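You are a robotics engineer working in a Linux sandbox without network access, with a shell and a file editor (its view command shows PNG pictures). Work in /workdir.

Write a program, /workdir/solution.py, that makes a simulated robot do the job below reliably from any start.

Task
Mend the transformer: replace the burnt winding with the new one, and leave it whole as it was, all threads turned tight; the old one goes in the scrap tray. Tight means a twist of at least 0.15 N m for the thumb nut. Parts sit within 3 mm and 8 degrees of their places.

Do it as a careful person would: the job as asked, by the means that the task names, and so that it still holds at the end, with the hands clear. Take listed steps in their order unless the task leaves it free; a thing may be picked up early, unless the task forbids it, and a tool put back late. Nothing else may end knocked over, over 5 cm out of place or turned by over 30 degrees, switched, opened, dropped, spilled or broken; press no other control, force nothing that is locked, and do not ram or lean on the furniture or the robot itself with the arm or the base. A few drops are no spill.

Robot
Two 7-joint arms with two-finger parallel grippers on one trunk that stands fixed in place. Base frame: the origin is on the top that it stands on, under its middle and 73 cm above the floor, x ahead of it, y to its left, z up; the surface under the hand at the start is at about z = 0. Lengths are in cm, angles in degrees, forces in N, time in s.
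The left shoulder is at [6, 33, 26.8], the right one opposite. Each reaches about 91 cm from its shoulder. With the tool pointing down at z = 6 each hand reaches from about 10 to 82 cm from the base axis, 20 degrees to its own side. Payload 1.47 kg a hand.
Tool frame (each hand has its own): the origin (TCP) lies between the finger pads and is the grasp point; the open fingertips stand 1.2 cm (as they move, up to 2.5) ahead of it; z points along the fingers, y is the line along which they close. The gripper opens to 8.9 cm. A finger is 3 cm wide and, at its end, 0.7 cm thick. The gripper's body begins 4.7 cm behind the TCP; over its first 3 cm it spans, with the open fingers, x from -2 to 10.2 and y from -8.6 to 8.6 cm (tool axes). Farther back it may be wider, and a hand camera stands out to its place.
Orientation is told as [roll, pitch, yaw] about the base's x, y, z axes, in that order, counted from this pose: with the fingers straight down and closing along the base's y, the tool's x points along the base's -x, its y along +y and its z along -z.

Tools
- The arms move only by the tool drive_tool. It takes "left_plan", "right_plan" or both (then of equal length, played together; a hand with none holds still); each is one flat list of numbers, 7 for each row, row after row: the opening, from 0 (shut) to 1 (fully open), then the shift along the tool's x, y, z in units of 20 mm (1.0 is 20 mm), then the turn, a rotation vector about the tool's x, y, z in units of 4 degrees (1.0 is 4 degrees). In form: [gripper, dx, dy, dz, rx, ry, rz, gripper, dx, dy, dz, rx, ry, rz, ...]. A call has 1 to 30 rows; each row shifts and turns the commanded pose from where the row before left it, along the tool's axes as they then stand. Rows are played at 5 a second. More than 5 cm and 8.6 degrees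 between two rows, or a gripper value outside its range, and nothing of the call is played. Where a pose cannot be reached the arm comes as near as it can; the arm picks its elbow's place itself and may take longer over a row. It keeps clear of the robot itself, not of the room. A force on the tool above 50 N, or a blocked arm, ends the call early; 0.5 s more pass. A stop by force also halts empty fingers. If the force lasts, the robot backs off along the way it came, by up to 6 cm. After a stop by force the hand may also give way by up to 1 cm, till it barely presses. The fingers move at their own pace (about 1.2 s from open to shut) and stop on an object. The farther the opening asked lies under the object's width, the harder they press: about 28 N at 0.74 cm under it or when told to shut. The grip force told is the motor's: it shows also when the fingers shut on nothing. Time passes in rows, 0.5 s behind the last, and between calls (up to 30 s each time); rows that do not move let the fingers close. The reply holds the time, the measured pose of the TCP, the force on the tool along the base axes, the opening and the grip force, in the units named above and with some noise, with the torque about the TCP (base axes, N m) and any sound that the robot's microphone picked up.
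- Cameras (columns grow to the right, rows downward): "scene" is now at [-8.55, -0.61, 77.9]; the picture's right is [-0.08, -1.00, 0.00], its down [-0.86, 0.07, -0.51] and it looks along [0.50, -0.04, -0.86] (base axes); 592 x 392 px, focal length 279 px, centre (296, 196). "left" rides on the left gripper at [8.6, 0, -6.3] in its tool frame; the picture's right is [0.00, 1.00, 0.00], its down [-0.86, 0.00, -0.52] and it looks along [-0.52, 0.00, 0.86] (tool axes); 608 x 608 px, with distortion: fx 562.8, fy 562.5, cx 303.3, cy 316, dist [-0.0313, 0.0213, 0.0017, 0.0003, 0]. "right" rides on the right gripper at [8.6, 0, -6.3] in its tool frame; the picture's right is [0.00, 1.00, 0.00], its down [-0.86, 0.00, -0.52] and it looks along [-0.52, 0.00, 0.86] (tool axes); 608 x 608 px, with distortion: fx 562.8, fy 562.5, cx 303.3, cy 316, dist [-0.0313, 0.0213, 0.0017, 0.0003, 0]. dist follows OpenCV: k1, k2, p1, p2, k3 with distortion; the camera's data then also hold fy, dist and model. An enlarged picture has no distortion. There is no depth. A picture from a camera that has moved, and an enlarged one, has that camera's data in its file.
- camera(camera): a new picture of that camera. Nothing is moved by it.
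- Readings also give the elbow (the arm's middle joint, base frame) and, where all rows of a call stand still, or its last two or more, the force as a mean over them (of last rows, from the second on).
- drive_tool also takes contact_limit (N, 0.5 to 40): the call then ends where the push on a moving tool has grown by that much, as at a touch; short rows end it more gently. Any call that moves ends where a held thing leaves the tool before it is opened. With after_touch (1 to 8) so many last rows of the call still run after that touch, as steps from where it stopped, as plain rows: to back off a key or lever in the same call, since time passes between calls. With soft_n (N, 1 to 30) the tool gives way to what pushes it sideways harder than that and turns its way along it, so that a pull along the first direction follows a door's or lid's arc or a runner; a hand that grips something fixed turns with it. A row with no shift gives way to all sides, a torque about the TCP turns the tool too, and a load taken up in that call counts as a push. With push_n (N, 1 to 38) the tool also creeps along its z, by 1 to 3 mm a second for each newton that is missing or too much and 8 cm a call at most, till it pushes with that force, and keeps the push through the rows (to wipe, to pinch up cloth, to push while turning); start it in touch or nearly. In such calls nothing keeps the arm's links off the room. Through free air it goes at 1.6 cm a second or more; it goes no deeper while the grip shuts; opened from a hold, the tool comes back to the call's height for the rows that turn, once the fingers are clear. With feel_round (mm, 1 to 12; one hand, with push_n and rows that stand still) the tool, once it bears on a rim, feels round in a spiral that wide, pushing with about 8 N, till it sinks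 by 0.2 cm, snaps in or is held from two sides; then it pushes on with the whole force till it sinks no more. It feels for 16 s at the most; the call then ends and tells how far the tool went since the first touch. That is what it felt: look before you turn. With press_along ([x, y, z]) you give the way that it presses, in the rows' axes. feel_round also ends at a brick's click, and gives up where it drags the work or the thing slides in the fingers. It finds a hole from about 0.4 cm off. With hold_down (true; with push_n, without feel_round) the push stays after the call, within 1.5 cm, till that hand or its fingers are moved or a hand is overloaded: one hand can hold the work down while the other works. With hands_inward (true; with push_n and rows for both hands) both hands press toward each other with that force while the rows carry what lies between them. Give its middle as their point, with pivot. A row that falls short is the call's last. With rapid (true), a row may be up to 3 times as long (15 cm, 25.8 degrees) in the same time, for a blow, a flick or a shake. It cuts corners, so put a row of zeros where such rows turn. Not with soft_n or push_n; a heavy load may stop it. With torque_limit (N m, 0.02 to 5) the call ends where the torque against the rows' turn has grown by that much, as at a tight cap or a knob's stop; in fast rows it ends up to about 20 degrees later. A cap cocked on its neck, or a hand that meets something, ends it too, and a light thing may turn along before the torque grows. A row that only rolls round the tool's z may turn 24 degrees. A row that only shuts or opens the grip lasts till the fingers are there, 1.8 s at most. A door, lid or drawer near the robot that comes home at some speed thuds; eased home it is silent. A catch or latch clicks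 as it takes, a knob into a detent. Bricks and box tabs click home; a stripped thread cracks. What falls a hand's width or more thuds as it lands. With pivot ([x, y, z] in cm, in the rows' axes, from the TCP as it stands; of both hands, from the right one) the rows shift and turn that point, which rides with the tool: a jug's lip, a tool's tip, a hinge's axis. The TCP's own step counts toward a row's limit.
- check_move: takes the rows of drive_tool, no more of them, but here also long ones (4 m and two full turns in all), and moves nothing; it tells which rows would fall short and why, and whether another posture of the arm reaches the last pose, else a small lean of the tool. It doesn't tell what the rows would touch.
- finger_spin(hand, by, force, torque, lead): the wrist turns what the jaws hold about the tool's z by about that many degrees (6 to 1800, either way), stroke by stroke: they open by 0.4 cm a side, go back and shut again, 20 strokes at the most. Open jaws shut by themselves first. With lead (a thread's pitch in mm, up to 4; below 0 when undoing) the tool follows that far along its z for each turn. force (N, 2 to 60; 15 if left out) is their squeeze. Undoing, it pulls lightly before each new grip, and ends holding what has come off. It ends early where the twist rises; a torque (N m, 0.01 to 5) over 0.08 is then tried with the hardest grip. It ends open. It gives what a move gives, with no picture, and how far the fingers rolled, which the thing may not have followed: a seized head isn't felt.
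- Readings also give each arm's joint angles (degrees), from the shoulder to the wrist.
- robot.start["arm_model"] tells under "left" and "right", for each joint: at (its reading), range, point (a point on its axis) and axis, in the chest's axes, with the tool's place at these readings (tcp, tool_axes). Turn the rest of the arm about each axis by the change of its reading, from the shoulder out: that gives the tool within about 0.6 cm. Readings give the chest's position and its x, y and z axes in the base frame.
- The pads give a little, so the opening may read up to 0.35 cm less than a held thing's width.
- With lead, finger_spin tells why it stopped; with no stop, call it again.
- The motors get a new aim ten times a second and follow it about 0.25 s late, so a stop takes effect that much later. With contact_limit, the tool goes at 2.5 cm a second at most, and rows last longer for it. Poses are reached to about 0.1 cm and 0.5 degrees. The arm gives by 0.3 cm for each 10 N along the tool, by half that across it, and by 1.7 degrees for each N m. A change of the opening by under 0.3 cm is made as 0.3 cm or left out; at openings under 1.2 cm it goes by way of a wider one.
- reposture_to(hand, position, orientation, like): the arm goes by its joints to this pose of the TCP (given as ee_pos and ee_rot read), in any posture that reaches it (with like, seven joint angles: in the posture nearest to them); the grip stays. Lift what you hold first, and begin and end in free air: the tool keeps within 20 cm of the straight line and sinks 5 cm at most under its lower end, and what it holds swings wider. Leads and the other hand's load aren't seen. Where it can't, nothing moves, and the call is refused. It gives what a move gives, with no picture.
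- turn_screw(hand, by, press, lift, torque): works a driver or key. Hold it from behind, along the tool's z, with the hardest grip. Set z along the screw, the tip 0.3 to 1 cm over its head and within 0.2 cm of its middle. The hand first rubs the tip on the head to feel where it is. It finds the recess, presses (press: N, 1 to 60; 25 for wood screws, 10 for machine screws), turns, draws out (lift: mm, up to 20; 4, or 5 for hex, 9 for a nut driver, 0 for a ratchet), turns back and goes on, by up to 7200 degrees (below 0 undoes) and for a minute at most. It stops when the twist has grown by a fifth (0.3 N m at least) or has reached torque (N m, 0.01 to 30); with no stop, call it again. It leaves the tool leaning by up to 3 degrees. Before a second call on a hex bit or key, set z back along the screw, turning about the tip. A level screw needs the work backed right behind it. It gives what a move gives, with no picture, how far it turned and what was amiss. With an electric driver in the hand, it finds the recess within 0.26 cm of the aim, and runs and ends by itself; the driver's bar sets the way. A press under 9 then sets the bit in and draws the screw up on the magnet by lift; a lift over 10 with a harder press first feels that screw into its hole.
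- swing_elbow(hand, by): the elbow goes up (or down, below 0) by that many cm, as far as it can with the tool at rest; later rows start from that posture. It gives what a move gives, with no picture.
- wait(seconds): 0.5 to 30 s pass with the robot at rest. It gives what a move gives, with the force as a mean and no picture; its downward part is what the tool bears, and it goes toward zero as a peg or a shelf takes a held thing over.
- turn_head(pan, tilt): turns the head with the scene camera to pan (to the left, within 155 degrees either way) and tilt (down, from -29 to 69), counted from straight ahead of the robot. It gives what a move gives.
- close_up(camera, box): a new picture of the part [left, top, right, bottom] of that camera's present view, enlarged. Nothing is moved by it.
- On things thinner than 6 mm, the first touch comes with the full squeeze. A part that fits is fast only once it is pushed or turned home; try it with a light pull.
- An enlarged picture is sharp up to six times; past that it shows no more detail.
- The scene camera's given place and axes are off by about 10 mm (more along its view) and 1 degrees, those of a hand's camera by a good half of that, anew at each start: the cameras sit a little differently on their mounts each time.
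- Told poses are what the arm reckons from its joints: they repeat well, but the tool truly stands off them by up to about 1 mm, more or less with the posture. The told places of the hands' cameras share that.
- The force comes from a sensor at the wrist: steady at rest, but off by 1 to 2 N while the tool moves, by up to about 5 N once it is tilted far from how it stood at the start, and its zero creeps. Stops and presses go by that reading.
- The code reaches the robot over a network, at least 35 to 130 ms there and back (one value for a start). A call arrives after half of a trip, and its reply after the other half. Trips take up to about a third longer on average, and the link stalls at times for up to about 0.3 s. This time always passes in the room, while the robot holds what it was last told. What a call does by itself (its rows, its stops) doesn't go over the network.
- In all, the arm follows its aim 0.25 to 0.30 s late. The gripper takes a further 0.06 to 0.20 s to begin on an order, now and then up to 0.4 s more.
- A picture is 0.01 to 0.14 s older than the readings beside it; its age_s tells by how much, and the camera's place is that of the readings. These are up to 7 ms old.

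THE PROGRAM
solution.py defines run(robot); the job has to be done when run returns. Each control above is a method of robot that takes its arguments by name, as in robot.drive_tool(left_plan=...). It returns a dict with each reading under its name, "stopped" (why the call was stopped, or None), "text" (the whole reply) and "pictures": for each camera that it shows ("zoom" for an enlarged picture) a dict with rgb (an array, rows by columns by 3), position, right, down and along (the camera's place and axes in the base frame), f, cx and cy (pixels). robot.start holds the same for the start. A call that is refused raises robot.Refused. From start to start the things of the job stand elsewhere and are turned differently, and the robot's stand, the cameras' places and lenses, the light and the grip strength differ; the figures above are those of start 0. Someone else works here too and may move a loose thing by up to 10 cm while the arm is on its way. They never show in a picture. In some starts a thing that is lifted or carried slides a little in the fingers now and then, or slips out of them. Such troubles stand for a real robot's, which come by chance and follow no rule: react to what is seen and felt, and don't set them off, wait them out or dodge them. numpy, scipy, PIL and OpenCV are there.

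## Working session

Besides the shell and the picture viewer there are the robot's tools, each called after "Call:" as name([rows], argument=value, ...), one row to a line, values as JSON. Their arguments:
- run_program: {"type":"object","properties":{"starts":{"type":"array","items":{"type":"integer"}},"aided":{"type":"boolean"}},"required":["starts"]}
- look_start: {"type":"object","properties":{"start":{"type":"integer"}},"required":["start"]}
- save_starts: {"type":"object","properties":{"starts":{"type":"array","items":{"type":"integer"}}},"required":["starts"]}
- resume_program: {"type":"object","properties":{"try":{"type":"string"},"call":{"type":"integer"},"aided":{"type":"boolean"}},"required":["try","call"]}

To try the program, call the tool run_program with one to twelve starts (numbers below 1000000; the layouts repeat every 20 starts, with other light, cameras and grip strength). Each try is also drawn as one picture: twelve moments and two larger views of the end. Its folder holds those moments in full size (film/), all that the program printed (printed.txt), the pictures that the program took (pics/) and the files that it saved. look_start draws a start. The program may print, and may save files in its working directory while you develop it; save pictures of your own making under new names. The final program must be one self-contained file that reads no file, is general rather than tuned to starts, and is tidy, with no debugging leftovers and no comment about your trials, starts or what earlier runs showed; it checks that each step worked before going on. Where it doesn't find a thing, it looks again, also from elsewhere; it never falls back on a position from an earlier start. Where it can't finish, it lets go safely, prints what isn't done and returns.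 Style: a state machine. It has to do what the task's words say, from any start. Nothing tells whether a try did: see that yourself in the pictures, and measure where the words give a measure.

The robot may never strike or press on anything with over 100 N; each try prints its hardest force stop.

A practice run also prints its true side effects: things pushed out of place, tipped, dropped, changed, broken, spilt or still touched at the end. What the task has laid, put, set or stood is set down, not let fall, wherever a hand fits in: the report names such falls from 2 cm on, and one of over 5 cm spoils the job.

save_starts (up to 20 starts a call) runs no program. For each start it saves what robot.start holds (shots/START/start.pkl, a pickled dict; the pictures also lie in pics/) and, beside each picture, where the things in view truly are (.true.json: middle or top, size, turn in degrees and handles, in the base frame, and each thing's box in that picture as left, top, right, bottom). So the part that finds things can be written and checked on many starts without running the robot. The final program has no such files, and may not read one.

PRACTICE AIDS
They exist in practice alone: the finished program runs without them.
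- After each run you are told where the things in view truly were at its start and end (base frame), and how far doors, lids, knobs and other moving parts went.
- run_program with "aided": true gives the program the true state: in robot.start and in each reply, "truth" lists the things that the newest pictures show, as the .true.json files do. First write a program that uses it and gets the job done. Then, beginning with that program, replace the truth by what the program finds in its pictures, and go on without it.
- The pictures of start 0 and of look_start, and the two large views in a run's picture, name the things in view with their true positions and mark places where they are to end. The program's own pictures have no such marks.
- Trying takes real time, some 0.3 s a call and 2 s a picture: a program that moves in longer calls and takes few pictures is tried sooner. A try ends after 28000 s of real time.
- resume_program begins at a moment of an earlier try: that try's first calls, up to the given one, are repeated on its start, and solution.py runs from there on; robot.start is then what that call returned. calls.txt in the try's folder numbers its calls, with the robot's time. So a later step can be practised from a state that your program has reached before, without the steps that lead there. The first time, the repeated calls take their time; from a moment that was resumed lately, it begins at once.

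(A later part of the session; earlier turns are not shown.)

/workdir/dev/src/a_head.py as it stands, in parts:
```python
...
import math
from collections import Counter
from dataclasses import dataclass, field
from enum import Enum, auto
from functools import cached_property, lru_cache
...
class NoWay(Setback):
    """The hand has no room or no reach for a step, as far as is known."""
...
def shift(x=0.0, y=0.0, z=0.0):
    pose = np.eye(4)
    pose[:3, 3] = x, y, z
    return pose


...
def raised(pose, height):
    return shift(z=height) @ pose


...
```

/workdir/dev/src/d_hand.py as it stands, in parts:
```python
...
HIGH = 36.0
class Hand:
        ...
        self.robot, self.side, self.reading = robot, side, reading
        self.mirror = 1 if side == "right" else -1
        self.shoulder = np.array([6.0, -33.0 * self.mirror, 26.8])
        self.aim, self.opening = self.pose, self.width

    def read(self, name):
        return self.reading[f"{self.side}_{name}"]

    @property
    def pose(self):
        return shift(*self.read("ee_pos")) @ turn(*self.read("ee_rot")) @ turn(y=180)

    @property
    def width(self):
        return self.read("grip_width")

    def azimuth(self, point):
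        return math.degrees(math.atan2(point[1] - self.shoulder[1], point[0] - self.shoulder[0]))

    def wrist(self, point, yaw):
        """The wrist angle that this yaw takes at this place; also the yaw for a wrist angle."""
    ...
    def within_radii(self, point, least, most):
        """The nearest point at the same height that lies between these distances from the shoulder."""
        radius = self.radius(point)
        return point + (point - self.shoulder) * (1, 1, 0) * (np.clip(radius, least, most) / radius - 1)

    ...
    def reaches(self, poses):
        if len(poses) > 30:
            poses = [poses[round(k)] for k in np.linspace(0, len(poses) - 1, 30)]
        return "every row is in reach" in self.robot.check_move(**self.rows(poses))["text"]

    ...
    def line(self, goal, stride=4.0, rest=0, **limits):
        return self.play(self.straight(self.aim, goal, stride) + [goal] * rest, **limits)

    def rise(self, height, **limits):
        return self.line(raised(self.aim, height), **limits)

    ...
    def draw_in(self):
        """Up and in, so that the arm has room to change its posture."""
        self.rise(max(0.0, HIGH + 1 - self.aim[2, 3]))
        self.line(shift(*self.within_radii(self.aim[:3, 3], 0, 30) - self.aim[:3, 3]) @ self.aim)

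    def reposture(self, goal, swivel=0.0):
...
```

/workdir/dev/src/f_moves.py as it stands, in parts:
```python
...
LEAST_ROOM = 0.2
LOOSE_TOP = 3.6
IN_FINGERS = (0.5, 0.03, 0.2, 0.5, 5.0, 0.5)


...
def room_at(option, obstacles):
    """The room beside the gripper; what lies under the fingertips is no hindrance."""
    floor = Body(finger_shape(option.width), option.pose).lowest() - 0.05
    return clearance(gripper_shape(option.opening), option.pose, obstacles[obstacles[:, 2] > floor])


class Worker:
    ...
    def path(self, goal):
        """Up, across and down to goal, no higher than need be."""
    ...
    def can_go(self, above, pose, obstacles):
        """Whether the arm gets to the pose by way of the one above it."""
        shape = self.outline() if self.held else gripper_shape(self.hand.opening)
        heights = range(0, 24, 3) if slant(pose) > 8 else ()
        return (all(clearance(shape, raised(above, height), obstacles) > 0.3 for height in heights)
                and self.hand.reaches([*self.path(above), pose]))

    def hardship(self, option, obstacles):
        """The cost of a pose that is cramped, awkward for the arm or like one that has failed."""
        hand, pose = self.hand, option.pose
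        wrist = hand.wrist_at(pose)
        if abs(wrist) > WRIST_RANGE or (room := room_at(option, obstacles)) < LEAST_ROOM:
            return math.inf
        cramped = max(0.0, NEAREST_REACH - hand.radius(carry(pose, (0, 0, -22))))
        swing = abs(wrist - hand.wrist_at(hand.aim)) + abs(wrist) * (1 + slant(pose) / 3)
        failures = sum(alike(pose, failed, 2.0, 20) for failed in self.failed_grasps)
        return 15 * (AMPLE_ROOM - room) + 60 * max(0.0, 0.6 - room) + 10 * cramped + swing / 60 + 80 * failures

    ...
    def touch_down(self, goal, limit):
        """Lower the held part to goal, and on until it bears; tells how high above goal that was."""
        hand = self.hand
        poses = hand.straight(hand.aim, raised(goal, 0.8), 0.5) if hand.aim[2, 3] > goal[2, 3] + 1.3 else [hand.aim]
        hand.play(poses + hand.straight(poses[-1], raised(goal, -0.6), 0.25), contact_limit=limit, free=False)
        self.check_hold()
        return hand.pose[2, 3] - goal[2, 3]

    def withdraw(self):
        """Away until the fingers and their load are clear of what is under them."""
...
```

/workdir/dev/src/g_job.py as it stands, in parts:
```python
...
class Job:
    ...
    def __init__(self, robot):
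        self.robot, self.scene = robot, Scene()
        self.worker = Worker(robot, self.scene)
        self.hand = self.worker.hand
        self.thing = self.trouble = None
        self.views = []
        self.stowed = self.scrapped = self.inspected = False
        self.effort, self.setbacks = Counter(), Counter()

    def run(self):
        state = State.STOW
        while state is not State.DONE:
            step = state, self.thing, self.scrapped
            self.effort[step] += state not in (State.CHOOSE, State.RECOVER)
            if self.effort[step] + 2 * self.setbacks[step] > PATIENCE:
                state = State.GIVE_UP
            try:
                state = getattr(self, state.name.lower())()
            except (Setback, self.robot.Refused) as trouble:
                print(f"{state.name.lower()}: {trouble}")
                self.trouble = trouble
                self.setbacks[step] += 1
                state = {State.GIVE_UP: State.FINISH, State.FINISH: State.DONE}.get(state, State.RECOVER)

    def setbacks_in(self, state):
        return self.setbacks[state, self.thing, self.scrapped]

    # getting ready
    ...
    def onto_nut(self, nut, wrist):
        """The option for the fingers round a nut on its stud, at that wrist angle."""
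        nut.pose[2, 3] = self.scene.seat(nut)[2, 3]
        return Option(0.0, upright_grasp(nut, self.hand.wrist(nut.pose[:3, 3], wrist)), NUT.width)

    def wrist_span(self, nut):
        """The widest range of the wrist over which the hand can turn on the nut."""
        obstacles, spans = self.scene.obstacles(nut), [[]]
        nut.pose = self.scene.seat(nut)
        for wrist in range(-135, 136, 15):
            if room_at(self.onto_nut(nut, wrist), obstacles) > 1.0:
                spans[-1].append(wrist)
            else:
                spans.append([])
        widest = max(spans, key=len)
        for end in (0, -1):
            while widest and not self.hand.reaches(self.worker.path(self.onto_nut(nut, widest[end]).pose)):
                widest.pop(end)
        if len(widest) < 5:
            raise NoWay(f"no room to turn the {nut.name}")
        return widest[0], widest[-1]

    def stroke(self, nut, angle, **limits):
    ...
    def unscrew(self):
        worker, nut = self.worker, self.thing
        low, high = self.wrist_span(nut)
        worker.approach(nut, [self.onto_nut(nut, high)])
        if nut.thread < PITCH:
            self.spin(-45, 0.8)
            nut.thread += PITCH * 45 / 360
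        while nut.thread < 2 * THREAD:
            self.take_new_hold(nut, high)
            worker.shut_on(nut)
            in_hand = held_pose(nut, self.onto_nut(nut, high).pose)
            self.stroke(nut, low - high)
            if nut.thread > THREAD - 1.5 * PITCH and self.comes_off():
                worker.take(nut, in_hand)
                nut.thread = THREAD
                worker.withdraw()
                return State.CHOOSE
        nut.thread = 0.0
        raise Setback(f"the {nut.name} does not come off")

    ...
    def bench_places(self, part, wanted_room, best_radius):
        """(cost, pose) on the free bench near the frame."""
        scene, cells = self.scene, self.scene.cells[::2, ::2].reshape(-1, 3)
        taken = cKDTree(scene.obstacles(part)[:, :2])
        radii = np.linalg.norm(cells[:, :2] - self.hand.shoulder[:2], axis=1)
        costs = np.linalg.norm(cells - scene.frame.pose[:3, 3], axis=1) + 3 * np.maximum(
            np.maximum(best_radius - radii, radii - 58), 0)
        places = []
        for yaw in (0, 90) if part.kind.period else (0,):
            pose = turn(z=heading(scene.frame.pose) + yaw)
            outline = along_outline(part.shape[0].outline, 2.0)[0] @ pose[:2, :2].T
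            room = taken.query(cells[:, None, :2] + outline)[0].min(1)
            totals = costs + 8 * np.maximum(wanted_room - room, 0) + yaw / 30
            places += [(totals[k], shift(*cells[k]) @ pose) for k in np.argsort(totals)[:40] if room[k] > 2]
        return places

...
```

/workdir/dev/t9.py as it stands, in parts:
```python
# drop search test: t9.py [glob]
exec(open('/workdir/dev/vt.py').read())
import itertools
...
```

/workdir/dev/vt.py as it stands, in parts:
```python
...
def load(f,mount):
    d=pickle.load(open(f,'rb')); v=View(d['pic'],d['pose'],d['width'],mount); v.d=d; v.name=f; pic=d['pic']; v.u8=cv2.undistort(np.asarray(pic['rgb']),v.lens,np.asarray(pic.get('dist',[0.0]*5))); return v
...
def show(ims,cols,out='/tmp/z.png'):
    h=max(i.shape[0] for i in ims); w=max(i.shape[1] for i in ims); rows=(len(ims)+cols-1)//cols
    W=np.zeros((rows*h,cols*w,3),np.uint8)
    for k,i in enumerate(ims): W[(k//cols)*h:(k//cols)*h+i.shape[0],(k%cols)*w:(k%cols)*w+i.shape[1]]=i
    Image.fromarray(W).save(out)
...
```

```bash
cd /workdir && grep -E '^==|# (best|touch|span)' runs/026_start0/log.txt | cut -c1-150
```

```text
== stow  call=0 real=0
== survey  call=7 real=5
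== calibrate  call=22 real=27
== search scrap tray call=34 real=38
== search new winding call=46 real=54
== unscrew second thumb nut call=58 real=64
   # span (-135, 135)
   # best 0.0s [15.76,8.95,12.39] [121.90,-0.00,0.00] w 2.55 play 1.3 cost 0 wrist 135 room 1.63
== set_down second thumb nut call=110 real=122
   # best 0.4s [14.99,19.00,2.79] [-0.02,-0.16,0.03] w 2.55 play 1.3 cost 26 wrist -100 room 2.00
   # touch second thumb nut above 0.03
== unscrew first thumb nut call=117 real=127
   # span (-135, 135)
   # best 0.0s [15.74,-3.02,12.40] [117.00,-0.00,0.00] w 2.55 play 1.3 cost 0 wrist 135 room 1.63
== set_down first thumb nut call=170 real=174
   # best 0.3s [5.00,15.00,2.79] [-59.88,0.04,0.00] w 2.55 play 1.3 cost 25 wrist -29 room 2.00
   # touch first thumb nut above 0.09
== pick clamp bar call=177 real=180
   # best 0.0s [15.73,2.95,11.25] [-89.88,-0.00,0.00] w 2.00 play 1.3 cost 0 wrist -15 room 2.00
== set_down clamp bar call=185 real=184
   # best 0.2s [-5.00,16.98,2.65] [-90.07,0.45,0.03] w 2.00 play 1.3 cost 38 wrist 12 room 2.00
   # touch clamp bar above 0.05
== pick upper core call=192 real=189
   # best 0.0s [15.70,2.96,9.78] [-90.07,-0.00,0.00] w 1.80 play 1.3 cost 0 wrist -15 room 2.00
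== set_down upper core call=200 real=194
   # best 0.2s [25.00,-12.99,4.80] [-90.06,-0.25,-0.04] w 1.80 play 1.3 cost 29 wrist -43 room 2.00
   # touch upper core above 0.07
== pick collar call=207 real=198
   # best 0.0s [15.72,0.74,8.35] [-90.06,-0.00,0.00] w 4.80 play 1.3 cost 0 wrist -16 room 2.00
== set_down collar call=215 real=203
   # best 1.2s [-11.01,-13.00,2.44] [-165.12,0.32,-0.00] w 4.80 play 1.3 cost 41 wrist 116 room 2.00
   # touch collar above 0.02
== pick burnt winding call=229 real=213
   # best 0.1s [15.71,0.75,6.52] [-120.12,-0.00,0.00] w 5.20 play 1.3 cost 0 wrist 14 room 0.96
== set_down burnt winding call=237 real=219
   # best 0.1s [26.61,-28.00,3.56] [-102.72,0.40,-0.14] w 5.20 play 1.3 cost 10 wrist -64 room 1.85
   # touch burnt winding above -0.00
== pick new winding call=244 real=224
   # best 0.1s [15.50,-15.83,3.13] [-90.15,-0.00,0.00] w 5.20 play 1.3 cost 19 wrist -29 room 2.00
== insert new winding call=251 real=228
   # best 0.0s [15.72,0.75,6.55] [-120.08,0.06,0.04] w 5.20 play 1.3 cost 0 wrist 14 room 0.96
   # touch new winding above 0.05
== pick collar call=262 real=235
   # best 0.3s [-11.07,-12.93,2.44] [178.79,-0.00,0.00] w 4.80 play 1.3 cost 19 wrist 132 room 2.00
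== insert collar call=270 real=239
   # best 0.1s [15.69,0.76,8.33] [-90.04,-0.18,0.05] w 4.80 play 1.3 cost 0 wrist -16 room 2.00
   # touch collar above 0.03
== pick upper core call=281 real=248
   # best 0.0s [25.00,-12.95,4.80] [-89.93,-0.00,0.00] w 1.80 play 1.3 cost 19 wrist -44 room 2.00
== insert upper core call=288 real=251
   # best 0.0s [15.71,2.96,9.80] [-90.07,-0.57,-0.11] w 1.80 play 1.3 cost 0 wrist -15 room 2.00
   # touch upper core above 0.09
== pick clamp bar call=299 real=258
   # best 0.0s [-4.95,17.06,2.65] [-89.94,-0.00,0.00] w 2.00 play 1.3 cost 19 wrist 12 room 2.00
== insert clamp bar call=306 real=262
   # best 0.0s [15.71,2.92,11.26] [-90.02,0.20,0.07] w 2.00 play 1.3 cost 0 wrist -15 room 2.00
   # touch clamp bar above -0.07
== pick first thumb nut call=314 real=268
   # best 0.1s [4.96,15.04,2.79] [-50.75,-0.00,0.00] w 2.55 play 1.3 cost 19 wrist -38 room 2.00
== insert first thumb nut call=321 real=272
   # span (-135, 135)
   # best 0.0s [15.76,-3.10,12.97] [14.98,0.23,0.08] w 2.55 play 1.3 cost 7 wrist -123 room 1.63
   # touch first thumb nut above -0.04
== screw_down first thumb nut call=334 real=284
   # span (-135, 135)
   # best 0.0s [15.72,-3.07,12.99] [27.02,-0.00,0.00] w 2.55 play 1.3 cost 0 wrist -135 room 1.63
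== pick second thumb nut call=392 real=354
   # best 0.1s [14.99,19.04,2.79] [-10.76,-0.00,0.00] w 2.55 play 1.3 cost 19 wrist -89 room 2.00
== insert second thumb nut call=399 real=357
   # span (-135, 135)
   # best 0.0s [15.74,8.88,13.05] [29.83,0.05,0.07] w 2.55 play 1.3 cost 3 wrist -133 room 1.63
   # touch second thumb nut above -0.01
== screw_down second thumb nut call=412 real=369
   # span (-135, 135)
   # best 0.1s [15.70,8.88,12.95] [31.96,-0.00,0.00] w 2.55 play 1.3 cost 0 wrist -135 room 1.62
== inspect  call=457 real=419
== finish  call=472 real=428
```

View /workdir/runs/026_start0/film.png

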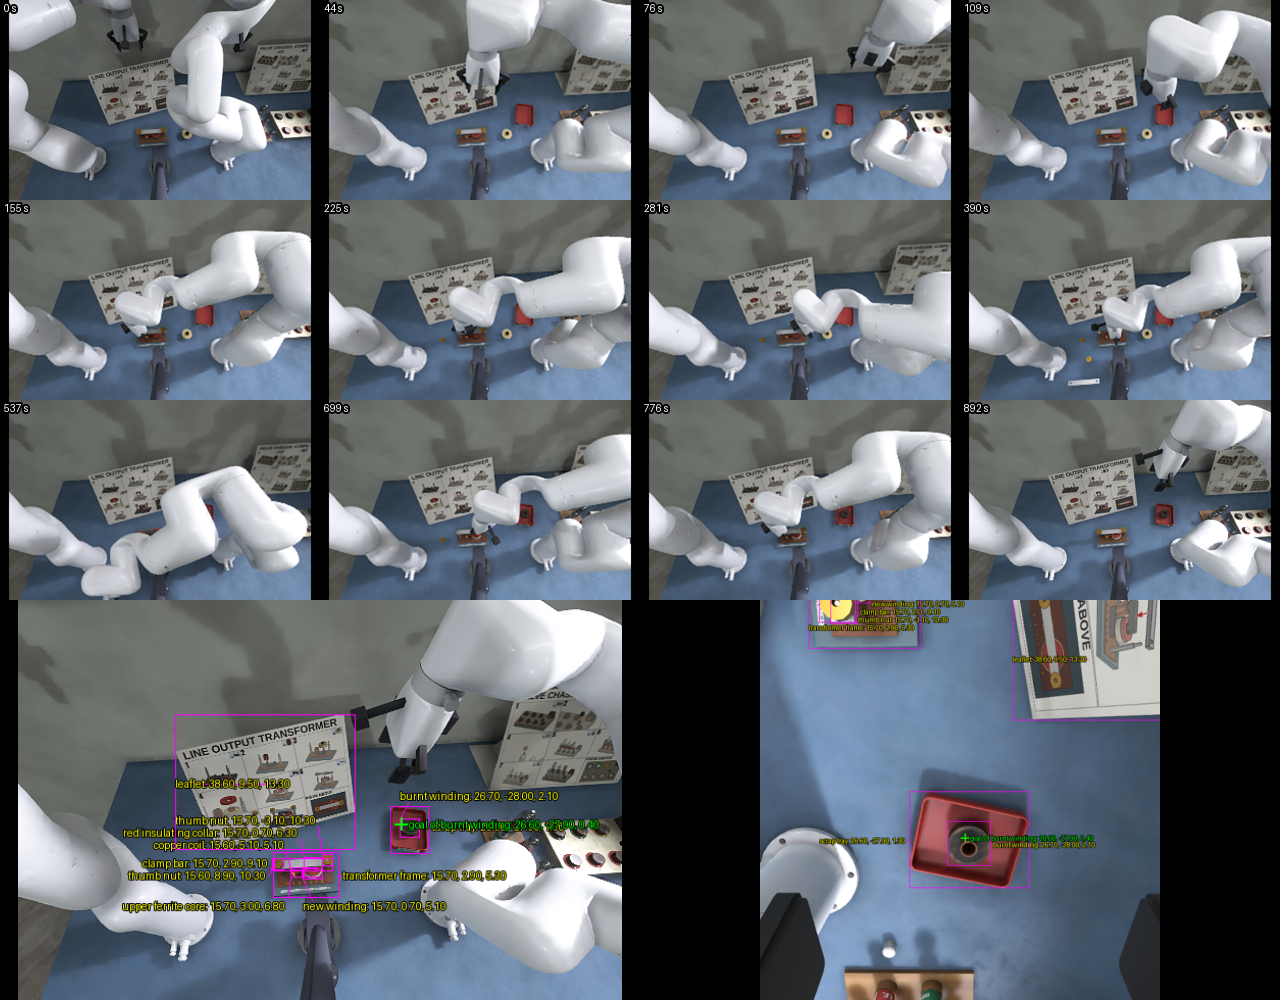

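```bash
cd /workdir && cat > /tmp/h.py <<'E'
exec(open('/workdir/dev/vt.py').read())
ims=[]
for f in sys.argv[1:]:
    st=pickle.load(open(f,'rb')); H=st['heights'].astype(float)
    im=cv2.applyColorMap((np.clip(H/28,0,1)**0.5*255).astype(np.uint8)[::-1,::-1].copy(),cv2.COLORMAP_VIRIDIS)[...,::-1]
    im=cv2.resize(im,None,fx=5,fy=5,interpolation=cv2.INTER_NEAREST).copy()
    P=lambda x,y:(int((54.5-y)*5),int((74.5-x)*5))
    for x in range(-20,75,10): cv2.putText(im,str(x),P(x,54),0,0.35,(255,0,0))
    for y in range(-70,55,10): cv2.putText(im,str(y),P(-24,y),0,0.35,(255,0,0))
    for n,place,pose,*_ in st['things']:
        if pose is not None and place in('loose','tray'): cv2.circle(im,P(*pose[:2,3]),5,(255,255,255),1)
    ims.append(im)
show(ims,2)
E
python3 /tmp/h.py $(ls runs/026_start0/s*set_down.pkl | tail -1) $(ls runs/026_start1/s*set_down.pkl | tail -1) $(ls runs/026_start16/s*set_down.pkl | sed -n 6p) $(ls runs/026_start14/s*unscrew.pkl | tail -1)
```

```text
(no output)
```

View /tmp/z.png

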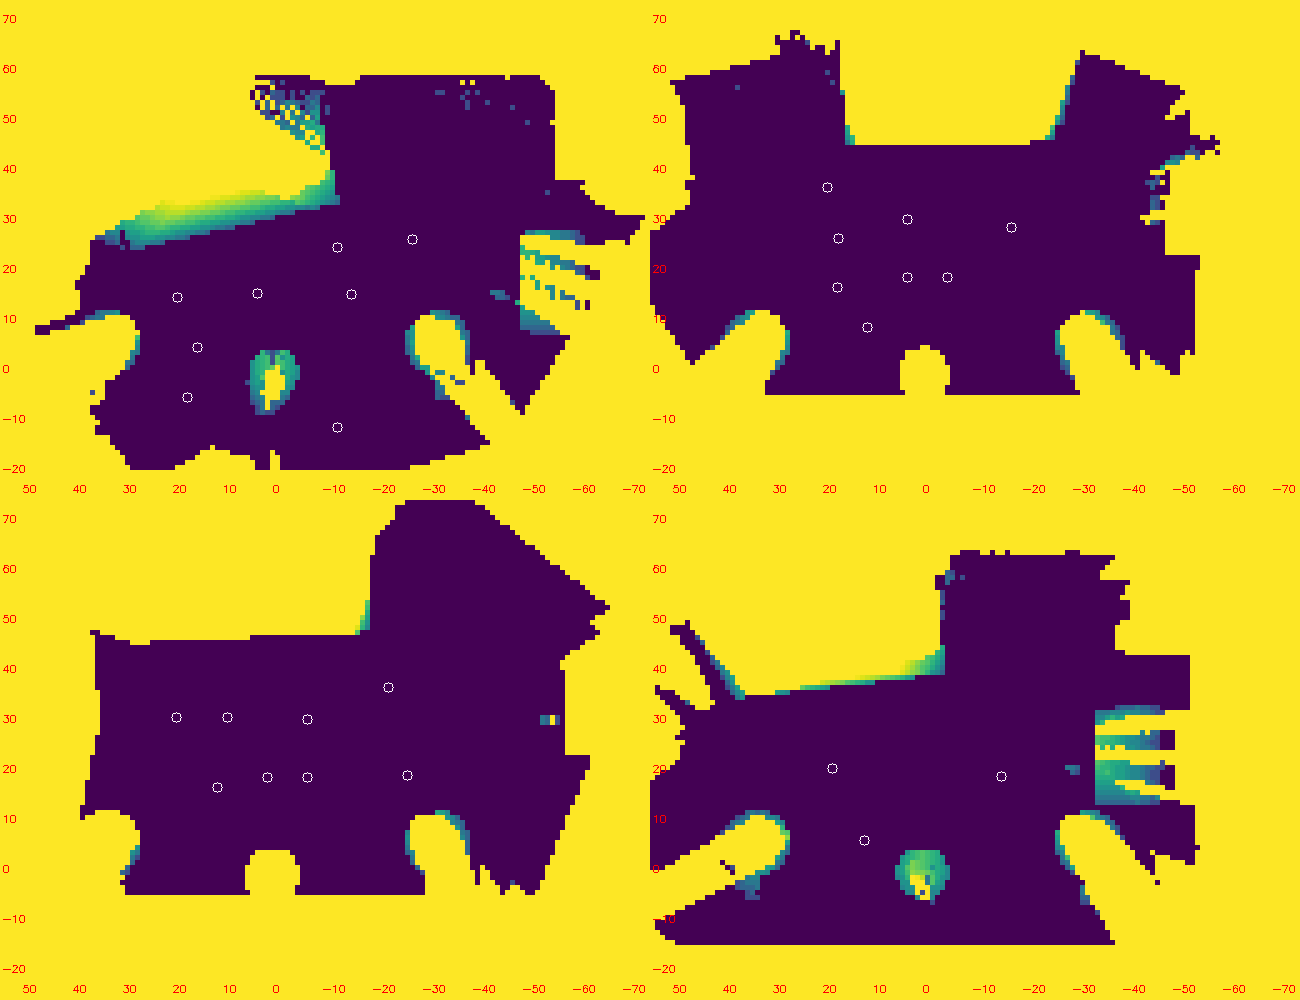

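```bash
cd /workdir && cat > /tmp/p.py <<'E'
import re
def sub(f,a,b,n=1):
    p='/workdir/dev/src/'+f; s=open(p).read(); assert s.count(a)>=1,(f,a); assert n!=1 or s.count(a)==1,(f,a,s.count(a)); open(p,'w').write(s.replace(a,b))
E
cat > /tmp/e.py <<'E'
exec(open('/tmp/p.py').read())
sub('a_head.py','from collections import Counter\n','from collections import Counter\nfrom contextlib import suppress\n')
sub('d_hand.py','''        """Up and in, so that the arm has room to change its posture."""
        self.rise(max(0.0, HIGH + 1 - self.aim[2, 3]))
        self.line(shift(*self.within_radii(self.aim[:3, 3], 0, 30) - self.aim[:3, 3]) @ self.aim)
''','''        """Up and in as far as it goes, so that the arm has room to change its posture."""
        for radius in (math.inf, 30):
            point = self.within_radii(np.maximum(self.aim[:3, 3], (-math.inf, -math.inf, HIGH + 1)), 0, radius)
            with suppress(NoWay):
                self.line(shift(*point - self.aim[:3, 3]) @ self.aim)
''')
sub('f_moves.py','''                and self.hand.reaches([*self.path(above), pose]))''','''                and self.hand.reaches([*self.path(above), pose, raised(pose, -OVERRUN)]))''')
sub('f_moves.py','''raised(goal, -0.6), 0.25)''','''raised(goal, -OVERRUN), 0.25)''')
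sub('f_moves.py','''LOOSE_TOP = 3.6
''','''LOOSE_TOP = 3.6
OVERRUN = 0.6
''')
sub('f_moves.py','+ 10 * cramped +','+ 20 * cramped +')
sub('g_job.py','''        for wrist in range(-135, 136, 15):
            if room_at(self.onto_nut(nut, wrist), obstacles) > 1.0:
                spans[-1].append(wrist)
            else:
                spans.append([])
        widest = max(spans, key=len)
        for end in (0, -1):
            while widest and not self.hand.reaches(self.worker.path(self.onto_nut(nut, widest[end]).pose)):
                widest.pop(end)
        if len(widest) < 5:
            raise NoWay(f"no room to turn the {nut.name}")
        return widest[0], widest[-1]
''','''        for wrist in range(-135, 136, 15):
            option = self.onto_nut(nut, wrist)
            if room_at(option, obstacles) > 1.0 and self.hand.reaches(self.worker.path(option.pose)):
                spans[-1].append(wrist)
            else:
                spans.append([])
        widest = max(spans, key=len)
        if len(widest) < 5:
            raise NoWay(f"no room to turn the {nut.name}")
        margin = min(self.setbacks[self.step], (len(widest) - 5) // 2, 2)
        return widest[margin], widest[-1 - margin]
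''')
sub('g_job.py','''        """The widest range of the wrist over which the hand can turn on the nut."""''','''        """The widest range of the wrist over which the hand can turn on the nut; less after setbacks."""''')
sub('g_job.py','''        self.thing = self.trouble = None
''','''        self.step = self.thing = self.trouble = None
''')
sub('g_job.py','''            step = state, self.thing, self.scrapped
''','''            self.step = step = state, self.thing, self.scrapped
''')
sub('g_job.py','''    def setbacks_in(self, state):
        return self.setbacks[state, self.thing, self.scrapped]
''','''    @property
    def retries(self):
        """How often the present step has gone wrong."""
        return self.setbacks[self.step]
''')
sub('g_job.py','self.setbacks[self.step], (len','self.retries, (len')
import re
p='/workdir/dev/src/g_job.py'; s=open(p).read(); s=re.sub(r'self\.setbacks_in\(State\.\w+\)','self.retries',s); open(p,'w').write(s)
sub('g_job.py','''        costs = np.linalg.norm(cells - scene.frame.pose[:3, 3], axis=1) + 3 * np.maximum(
            np.maximum(best_radius - radii, radii - 58), 0)
''','''        awkward = np.max([best_radius - radii, radii - 58, 10 - cells[:, 0]], 0, initial=0)
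        costs = np.linalg.norm(cells - scene.frame.pose[:3, 3], axis=1) + 3 * awkward
''')
sub('g_job.py','''        """(cost, pose) on the free bench near the frame."""''','''        """(cost, pose) on the free bench near the frame, best ahead of the robot and within easy reach."""''')
sub('g_job.py','''        worker.withdraw()
        if thing is scene.burnt and thing.place == "loose"''','''        with suppress(NoWay):
            worker.withdraw()
        if thing is scene.burnt and thing.place == "loose"''')
E
python3 /tmp/e.py
sed -i "s/^DROP=.*/DROP=dict(rows=(4,26),chance=0.3,most=1,total=3,names=None)/" dev/dropper.py && dev/build.sh dev dev/dropper.py
```

```text
2006 solution.py
```

Call:
run_program(starts=[14,16,2,3,4,5], aided=true)

```text
start 14: the program ran to its end; ended at 538 s after 323 calls; force stops 0; side effects: none; picture: runs/027_start14/film.png
truly, at the start (base frame, cm): copper coil middle [20.8, 20.2, 5.1], turned -90.0 degrees; new winding middle [6.5, 11.6, 1.7], turned 142.0 degrees; red insulating collar middle [20.8, 15.8, 6.3], turned -90.0 degrees; upper ferrite core middle [20.8, 18.0, 6.8], turned -90.0 degrees; clamp bar middle [20.8, 18.0, 9.1], turned -90.0 degrees; thumb nut middle [20.8, 24.0, 10.3], turned -90.0 degrees; thumb nut middle [20.8, 12.0, 10.3], turned -90.0 degrees; burnt winding middle [20.8, 15.8, 5.1], turned -90.0 degrees; scrap top [19.2, -15.8, 0.4], turned -97.0 degrees; leaflet middle [46.8, 17.7, 13.3], turned -83.0 degrees; transformer frame middle [20.8, 18.0, 5.3], turned -90.0 degrees
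truly, at the end (base frame, cm): copper coil middle [21.4, 21.2, 5.1], turned -94.0 degrees; new winding middle [6.5, 11.6, 1.7], turned 142.0 degrees; red insulating collar middle [21.1, 16.8, 6.3], turned -94.0 degrees; upper ferrite core middle [21.2, 18.9, 6.8], turned -93.0 degrees; clamp bar middle [21.2, 19.0, 9.1], turned -93.0 degrees; thumb nut middle [21.6, 25.0, 10.8], turned -25.0 degrees; thumb nut middle [20.9, 13.1, 10.3], turned -93.0 degrees; burnt winding middle [21.1, 16.8, 5.1], turned -94.0 degrees; scrap top [19.2, -15.8, 0.4], turned -97.0 degrees; scrap tray middle [19.2, -15.8, 1.3], turned -97.0 degrees; green valve middle [26.6, -37.0, 5.4], turned -45.0 degrees; red valve middle [20.0, -37.0, 4.6], turned -130.0 degrees; white top cap middle [20.8, -30.0, 0.9], turned 90.0 degrees; black valve middle [29.8, -43.0, 6.3], turned -105.0 degrees; red valve middle [23.3, -43.0, 4.6], turned -80.0 degrees; red valve middle [16.8, -43.0, 4.6], turned -65.0 degrees
set_down: the second thumb nut slipped out
pick: the second thumb nut is caught
pick: the second thumb nut is caught
pick: the second thumb nut is caught
pick: the second thumb nut is caught
pick: the second thumb nut is caught
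pick: the second thumb nut is caught
pick: the second thumb nut is caught
pick: the second thumb nut is caught
Not done: the burnt winding is not in the tray; the new winding is not on the frame; the second thumb nut is not on the frame; the first thumb nut is not known to be tight; the second thumb nut is not known to be tight

start 16: the program ran to its end; ended at 1691 s after 1020 calls; force stops 0; side effects: none; picture: runs/027_start16/film.png
truly, at the start (base frame, cm): copper coil middle [30.8, -4.8, 5.1], turned -90.0 degrees; new winding middle [37.1, -23.1, 1.7], turned 86.0 degrees; red insulating collar middle [30.8, -9.2, 6.3], turned -90.0 degrees; upper ferrite core middle [30.8, -7.0, 6.8], turned -90.0 degrees; clamp bar middle [30.8, -7.0, 9.1], turned -90.0 degrees; thumb nut middle [30.8, -1.0, 10.3], turned -90.0 degrees; thumb nut middle [30.8, -13.0, 10.3], turned -90.0 degrees; burnt winding middle [30.8, -9.2, 5.1], turned -90.0 degrees; scrap top [19.5, -27.1, 0.4], turned -19.0 degrees; leaflet middle [56.8, 1.9, 13.3], turned -87.0 degrees; transformer frame middle [30.8, -7.0, 5.3], turned -90.0 degrees; valve stand middle [33.3, -65.0, 1.2], turned -90.0 degrees; scrap tray middle [19.5, -27.1, 1.3], turned -19.0 degrees
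truly, at the end (base frame, cm): copper coil middle [30.7, -4.9, 5.1], turned -91.0 degrees; new winding middle [30.6, -9.2, 5.1], turned 147.0 degrees; red insulating collar middle [30.6, -9.3, 6.3], turned -84.0 degrees; upper ferrite core middle [30.7, -7.0, 6.8], turned -91.0 degrees; clamp bar middle [30.6, -7.1, 9.1], turned -91.0 degrees; thumb nut middle [33.0, 12.9, 0.7], turned -10.0 degrees; thumb nut middle [30.5, -13.1, 10.3], turned -35.0 degrees; burnt winding middle [20.2, -27.3, 2.1], turned -168.0 degrees; scrap top [19.5, -27.1, 0.4], turned -19.0 degrees; transformer frame middle [30.6, -7.1, 5.3], turned -91.0 degrees; scrap tray middle [19.5, -27.1, 1.3], turned -19.0 degrees; leaflet middle [56.8, 1.9, 13.3], turned -87.0 degrees
insert: the clamp bar slipped out
screw_down: the first thumb nut does not get tight
insert: the second thumb nut slipped out
pick: the second thumb nut slipped out
pick: the second thumb nut slipped out
pick: the second thumb nut slipped out
Not done: the second thumb nut is not on the frame; the second thumb nut is not known to be tight

start 2: the program ran to its end; ended at 862 s after 575 calls; force stops 0; side effects: none; picture: runs/027_start2/film.png
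truly, at the start (base frame, cm): copper coil middle [30.8, 20.2, 5.1], turned -90.0 degrees; new winding middle [36.3, 2.3, 1.7], turned 156.0 degrees; red insulating collar middle [30.8, 15.8, 6.3], turned -90.0 degrees; upper ferrite core middle [30.8, 18.0, 6.8], turned -90.0 degrees; clamp bar middle [30.8, 18.0, 9.1], turned -90.0 degrees; thumb nut middle [30.8, 24.0, 10.3], turned -90.0 degrees; thumb nut middle [30.8, 12.0, 10.3], turned -90.0 degrees; burnt winding middle [30.8, 15.8, 5.1], turned -90.0 degrees; scrap top [19.5, -13.0, 0.4], turned -78.0 degrees; leaflet middle [55.0, 27.5, 13.3], turned -84.0 degrees; transformer frame middle [30.8, 18.0, 5.3], turned -90.0 degrees; scrap tray middle [19.5, -13.0, 1.3], turned -78.0 degrees
truly, at the end (base frame, cm): copper coil middle [30.7, 20.2, 5.1], turned -89.0 degrees; new winding middle [30.8, 15.8, 5.1], turned 144.0 degrees; red insulating collar middle [30.8, 15.8, 6.3], turned -94.0 degrees; upper ferrite core middle [30.7, 18.0, 6.8], turned -90.0 degrees; clamp bar middle [30.7, 18.1, 9.1], turned -90.0 degrees; thumb nut middle [30.7, 24.0, 10.3], turned -132.0 degrees; thumb nut middle [30.8, 12.0, 10.3], turned -84.0 degrees; burnt winding middle [19.6, -13.2, 2.1], turned -48.0 degrees; scrap top [19.5, -13.0, 0.4], turned -78.0 degrees; scrap tray middle [19.5, -13.0, 1.3], turned -78.0 degrees; red valve middle [30.0, -37.0, 4.6], turned -130.0 degrees; white top cap middle [30.8, -30.0, 0.9], turned 90.0 degrees; green valve middle [36.6, -37.0, 5.4], turned -45.0 degrees; red valve middle [26.8, -43.0, 4.6], turned -65.0 degrees; red valve middle [33.3, -43.0, 4.6], turned -80.0 degrees; black valve middle [39.8, -43.0, 6.3], turned -105.0 degrees
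insert: the new winding slipped out

start 3: the program ran to its end; ended at 967 s after 657 calls; force stops 0; side effects: none; picture: runs/027_start3/film.png
truly, at the start (base frame, cm): copper coil middle [30.8, 10.2, 5.1], turned -90.0 degrees; new winding middle [38.4, -9.3, 1.7], turned -91.0 degrees; red insulating collar middle [30.8, 5.8, 6.3], turned -90.0 degrees; upper ferrite core middle [30.8, 8.0, 6.8], turned -90.0 degrees; clamp bar middle [30.8, 8.0, 9.1], turned -90.0 degrees; thumb nut middle [30.8, 14.0, 10.3], turned -90.0 degrees; thumb nut middle [30.8, 2.0, 10.3], turned -90.0 degrees; burnt winding middle [30.8, 5.8, 5.1], turned -90.0 degrees; scrap top [14.7, -1.9, 0.4], turned -169.0 degrees; transformer frame middle [30.8, 8.0, 5.3], turned -90.0 degrees; leaflet middle [56.0, 19.8, 13.3], turned -105.0 degrees; scrap tray middle [14.7, -1.9, 1.3], turned -169.0 degrees
truly, at the end (base frame, cm): copper coil middle [30.6, 10.5, 5.1], turned -90.0 degrees; new winding middle [30.6, 6.1, 5.1], turned -17.0 degrees; red insulating collar middle [30.6, 6.1, 6.3], turned -82.0 degrees; upper ferrite core middle [30.6, 8.2, 6.8], turned -89.0 degrees; clamp bar middle [30.6, 8.3, 9.1], turned -90.0 degrees; thumb nut middle [30.5, 14.3, 10.3], turned -98.0 degrees; thumb nut middle [30.6, 2.3, 10.3], turned 16.0 degrees; burnt winding middle [14.7, -1.9, 2.1], turned -136.0 degrees; scrap top [14.7, -1.8, 0.4], turned -169.0 degrees; scrap tray middle [14.7, -1.8, 1.3], turned -169.0 degrees; transformer frame middle [30.6, 8.3, 5.3], turned -90.0 degrees; white top cap middle [30.8, -40.0, 0.9], turned 90.0 degrees; red valve middle [30.0, -47.0, 4.6], turned -130.0 degrees; green valve middle [36.6, -47.0, 5.4],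 turned -45.0 degrees
set_down: the second thumb nut slipped out
pick: the second thumb nut is caught
set_down: the clamp bar slipped out
pick: the burnt winding slipped out

start 4: the program ran to its end; ended at 461 s after 487 calls; force stops 0; side effects: none; picture: runs/027_start4/film.png
truly, at the start (base frame, cm): copper coil middle [30.8, 5.2, 5.1], turned -90.0 degrees; new winding middle [11.7, -2.1, 1.7], turned 9.0 degrees; red insulating collar middle [30.8, 0.8, 6.3], turned -90.0 degrees; upper ferrite core middle [30.8, 3.0, 6.8], turned -90.0 degrees; clamp bar middle [30.8, 3.0, 9.1], turned -90.0 degrees; thumb nut middle [30.8, 9.0, 10.3], turned -90.0 degrees; thumb nut middle [30.8, -3.0, 10.3], turned -90.0 degrees; burnt winding middle [30.8, 0.8, 5.1], turned -90.0 degrees; scrap top [37.0, -15.1, 0.4], turned -113.0 degrees; scrap tray middle [37.0, -15.1, 1.3], turned -113.0 degrees; leaflet middle [58.6, -4.4, 13.3], turned -94.0 degrees; transformer frame middle [30.8, 3.0, 5.3], turned -90.0 degrees; white top cap middle [30.8, -45.0, 0.9], turned 90.0 degrees; green valve middle [36.6, -52.0, 5.4], turned -45.0 degrees; red valve middle [30.0, -52.0, 4.6], turned -130.0 degrees; black valve middle [39.8, -58.0, 6.3], turned -105.0 degrees
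truly, at the end (base frame, cm): copper coil middle [30.8, 5.2, 5.1], turned -90.0 degrees; new winding middle [11.7, -2.1, 1.7], turned 9.0 degrees; red insulating collar middle [30.8, 0.8, 6.3], turned -90.0 degrees; upper ferrite core middle [30.8, 3.0, 6.8], turned -89.0 degrees; clamp bar middle [27.5, 23.0, 0.5], turned 88.0 degrees; thumb nut middle [18.9, 3.1, 0.7], turned -179.0 degrees; thumb nut middle [19.0, 11.0, 0.7], turned -151.0 degrees; burnt winding middle [30.8, 0.8, 5.1], turned -90.0 degrees; scrap top [37.0, -15.1, 0.4], turned -113.0 degrees; transformer frame middle [30.8, 3.0, 5.3], turned -90.0 degrees; leaflet middle [58.6, -4.4, 13.3], turned -94.0 degrees; scrap tray middle [37.0, -15.1, 1.3], turned -113.0 degrees
pick: the clamp bar slipped out
set_down: the clamp bar slipped out
search: the clamp bar is not to be seen
search: the clamp bar is not to be seen
search: the clamp bar is not to be seen
search: the clamp bar is not to be seen
search: the clamp bar is not to be seen
search: the clamp bar is not to be seen
search: the clamp bar is not to be seen
search: the clamp bar is not to be seen
Not done: the burnt winding is not in the tray; the new winding is not on the frame; the clamp bar is not on the frame; the first thumb nut is not on the frame; the second thumb nut is not on the frame; the first thumb nut is not known to be tight; the second thumb nut is not known to be tight
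finish: the arm fell short

start 5: the program ran to its end; ended at 1364 s after 822 calls; force stops 1, the hardest at 54 N; side effects: none; picture: runs/027_start5/film.png
truly, at the start (base frame, cm): copper coil middle [30.8, 10.2, 5.1], turned -90.0 degrees; new winding middle [19.2, 11.0, 1.7], turned -75.0 degrees; red insulating collar middle [30.8, 5.8, 6.3], turned -90.0 degrees; upper ferrite core middle [30.8, 8.0, 6.8], turned -90.0 degrees; clamp bar middle [30.8, 8.0, 9.1], turned -90.0 degrees; thumb nut middle [30.8, 14.0, 10.3], turned -90.0 degrees; thumb nut middle [30.8, 2.0, 10.3], turned -90.0 degrees; burnt winding middle [30.8, 5.8, 5.1], turned -90.0 degrees; scrap top [23.4, -13.1, 0.4], turned 94.0 degrees; leaflet middle [54.4, 21.1, 13.3], turned -108.0 degrees; scrap tray middle [23.4, -13.1, 1.3], turned 94.0 degrees; transformer frame middle [30.8, 8.0, 5.3], turned -90.0 degrees; white top cap middle [30.8, -40.0, 0.9], turned 90.0 degrees
truly, at the end (base frame, cm): copper coil middle [30.7, 10.1, 5.1], turned -90.0 degrees; new winding middle [30.7, 5.7, 5.1], turned -179.0 degrees; red insulating collar middle [30.7, 5.7, 6.3], turned -85.0 degrees; upper ferrite core middle [30.7, 7.9, 6.8], turned -90.0 degrees; clamp bar middle [30.7, 8.0, 9.1], turned -89.0 degrees; thumb nut middle [30.6, 13.9, 10.3], turned 25.0 degrees; thumb nut middle [30.7, 1.9, 10.3], turned -73.0 degrees; burnt winding middle [23.3, -13.0, 2.1], turned -116.0 degrees; scrap top [23.4, -13.1, 0.4], turned 94.0 degrees; scrap tray middle [23.4, -13.1, 1.3], turned 94.0 degrees; transformer frame middle [30.6, 7.9, 5.3], turned -90.0 degrees; white top cap middle [30.8, -40.0, 0.9], turned 90.0 degrees; red valve middle [30.0, -47.0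, 4.6], turned -130.0 degrees; green valve middle [36.6, -47.0, 5.4], turned -45.0 degrees
set_down: the second thumb nut slipped out
search: the hand met something
set_down: the collar slipped out
```

```bash
cd /workdir && grep -v check_move runs/027_start14/log.txt | grep -B10 -A42 -m1 '^@@' | sed -E 's/ J=\[[^]]*\]//; s/ M=\[[^]]*\]//' | cut -c1-280
```

```text
(no output)
```

```bash
cd /workdir && grep -v check_move runs/027_start5/log.txt | grep -B14 -A14 -m1 'met something' | sed -E 's/ M=\[[^]]*\]//' | cut -c1-420
```

```text
   # candidates second thumb nut 9.3s [0.65, 0.65, 0.55, 0.55, 0.28, 0.26] ['second thumb nut mid=[45.34,-12.36,1.26] yaw=116.9 lean=90.0 TRUE [45.3, -12.4, 1.3] yaw=-60.0 tilt=90 err=[0.04,0.04,-0.04]']
263 D {right: 19} t=463.3 p=[46.53,8.55,34.34] r=[0.1,8.2,103.3] F=[0.4,-0.3,-0.3] w=8.88 g=0.0 J=[59,29,-16,59,1,97,121] 
264 camera v047_search
266 D {right: 19} t=468.0 p=[48.77,11.62,34.4] r=[0.2,8.0,-177.1] F=[0.5,-0.1,-0.2] w=8.88 g=0.1 J=[51,26,-4,65,-4,84,45] 
267 camera v048_search
269 D {right: 21} t=473.1 p=[45.69,14.5,34.43] r=[0.3,8.2,-86.8] F=[0.4,-0.3,-0.2] w=8.88 g=0.1 J=[40,26,12,66,0,83,-43] 
270 camera v049_search
   # candidates second thumb nut 0.7s [0.78, 0.51, 0.45, 0.44, 0.0, 0.0] ['second thumb nut mid=[45.35,-12.52,1.26] yaw=119.0 lean=90.0 TRUE [45.3, -12.4, 1.3] yaw=-60.0 tilt=90 err=[0.05,-0.12,-0.04]']
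   # candidates second thumb nut 0.0s [0.0] []
276 D {right: 15} t=478.2 p=[62.68,-12.27,34.42] r=[-0.2,8.1,-37.3] F=[0.3,-0.1,-0.4] w=8.88 g=0.0 J=[13,38,9,44,1,103,-122] 
277 camera v050_search
279 D {right: 19} t=482.9 p=[66.44,-11.43,34.42] r=[0.1,7.9,-117.2] F=[0.4,-0.3,-0.3] w=8.88 g=0.0 J=[18,33,-2,54,6,88,-46] 
280 camera v051_search
282 D {right: 21} t=487.0 p=[66.58,-11.56,35.29] r=[2.2,15.6,172.3] F=[0.4,-1.2,-0.9] w=8.88 g=0.1 J=[34,25,-15,68,-3,75,29] stops so far: 1, the hardest at 54 N | stopped in row 17 (right hand): the force on the tool passed its limit at 54 N (the readings are from after the stop); the commanded pose is now the measured one
!! setback the hand met something
== recover second thumb nut call=282 real=291
283 D {right: 2} t=488.0 p=[66.48,-11.42,35.84] r=[1.2,14.1,171.5] F=[0.4,-0.2,-0.3] w=8.88 g=0.0 J=[33,26,-15,65,-1,78,28] stops so far: 1, the hardest at 54 N
== search second thumb nut call=283 real=292
285 D {right: 21} t=493.0 p=[45.29,-15.28,34.74] r=[0.9,7.6,81.9] F=[0.4,-0.3,-0.2] w=8.88 g=0.1 J=[46,-5,-18,102,-7,88,127] stops so far: 1, the hardest at 54 N
286 camera v052_search
288 D {right: 19} t=497.7 p=[48.68,-13.38,34.6] r=[-0.1,7.5,161.9] F=[0.3,-0.3,-0.4] w=8.88 g=0.0 J=[47,-7,-19,106,-8,75,48] stops so far: 1, the hardest at 54 N
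289 camera v053_search
291 D {right: 21} t=502.8 p=[46.71,-9.65,34.54] r=[-0.2,8.2,-107.9] F=[0.5,-0.2,-0.4] w=8.88 g=0.2 J=[58,-8,-28,107,2,74,-43] stops so far: 1, the hardest at 54 N
292 camera v054_search
294 D {right: 19} t=507.4 p=[43.22,-11.13,34.42] r=[0.0,8.0,-27.9] F=[0.4,-0.3,-0.3] w=8.88 g=0.1 J=[60,-6,-31,103,4,87,-123] stops so far: 1, the hardest at 54 N
295 camera v055_search
   # candidates second thumb nut 8.4s [0.64, 0.64, 0.62, 0.6, 0.58, 0.57] ['second thumb nut mid=[45.40,-12.43,1.27] yaw=-59.6 lean=90.0 TRUE [45.3, -12.4, 1.3] yaw=-60.0 tilt=90 err=[0.10,-0.03,-0.03]']
297 D {right: 16} t=520.0 p=[20.64,-11.54,36.03] r=[0.1,12.1,-89.7] F=[0.5,-0.1,-0.2] w=8.88 g=0.1 J=[53,-51,-3,138,6,84,-39] stops so far: 1, the hardest at 54 N
298 camera v056_search
```

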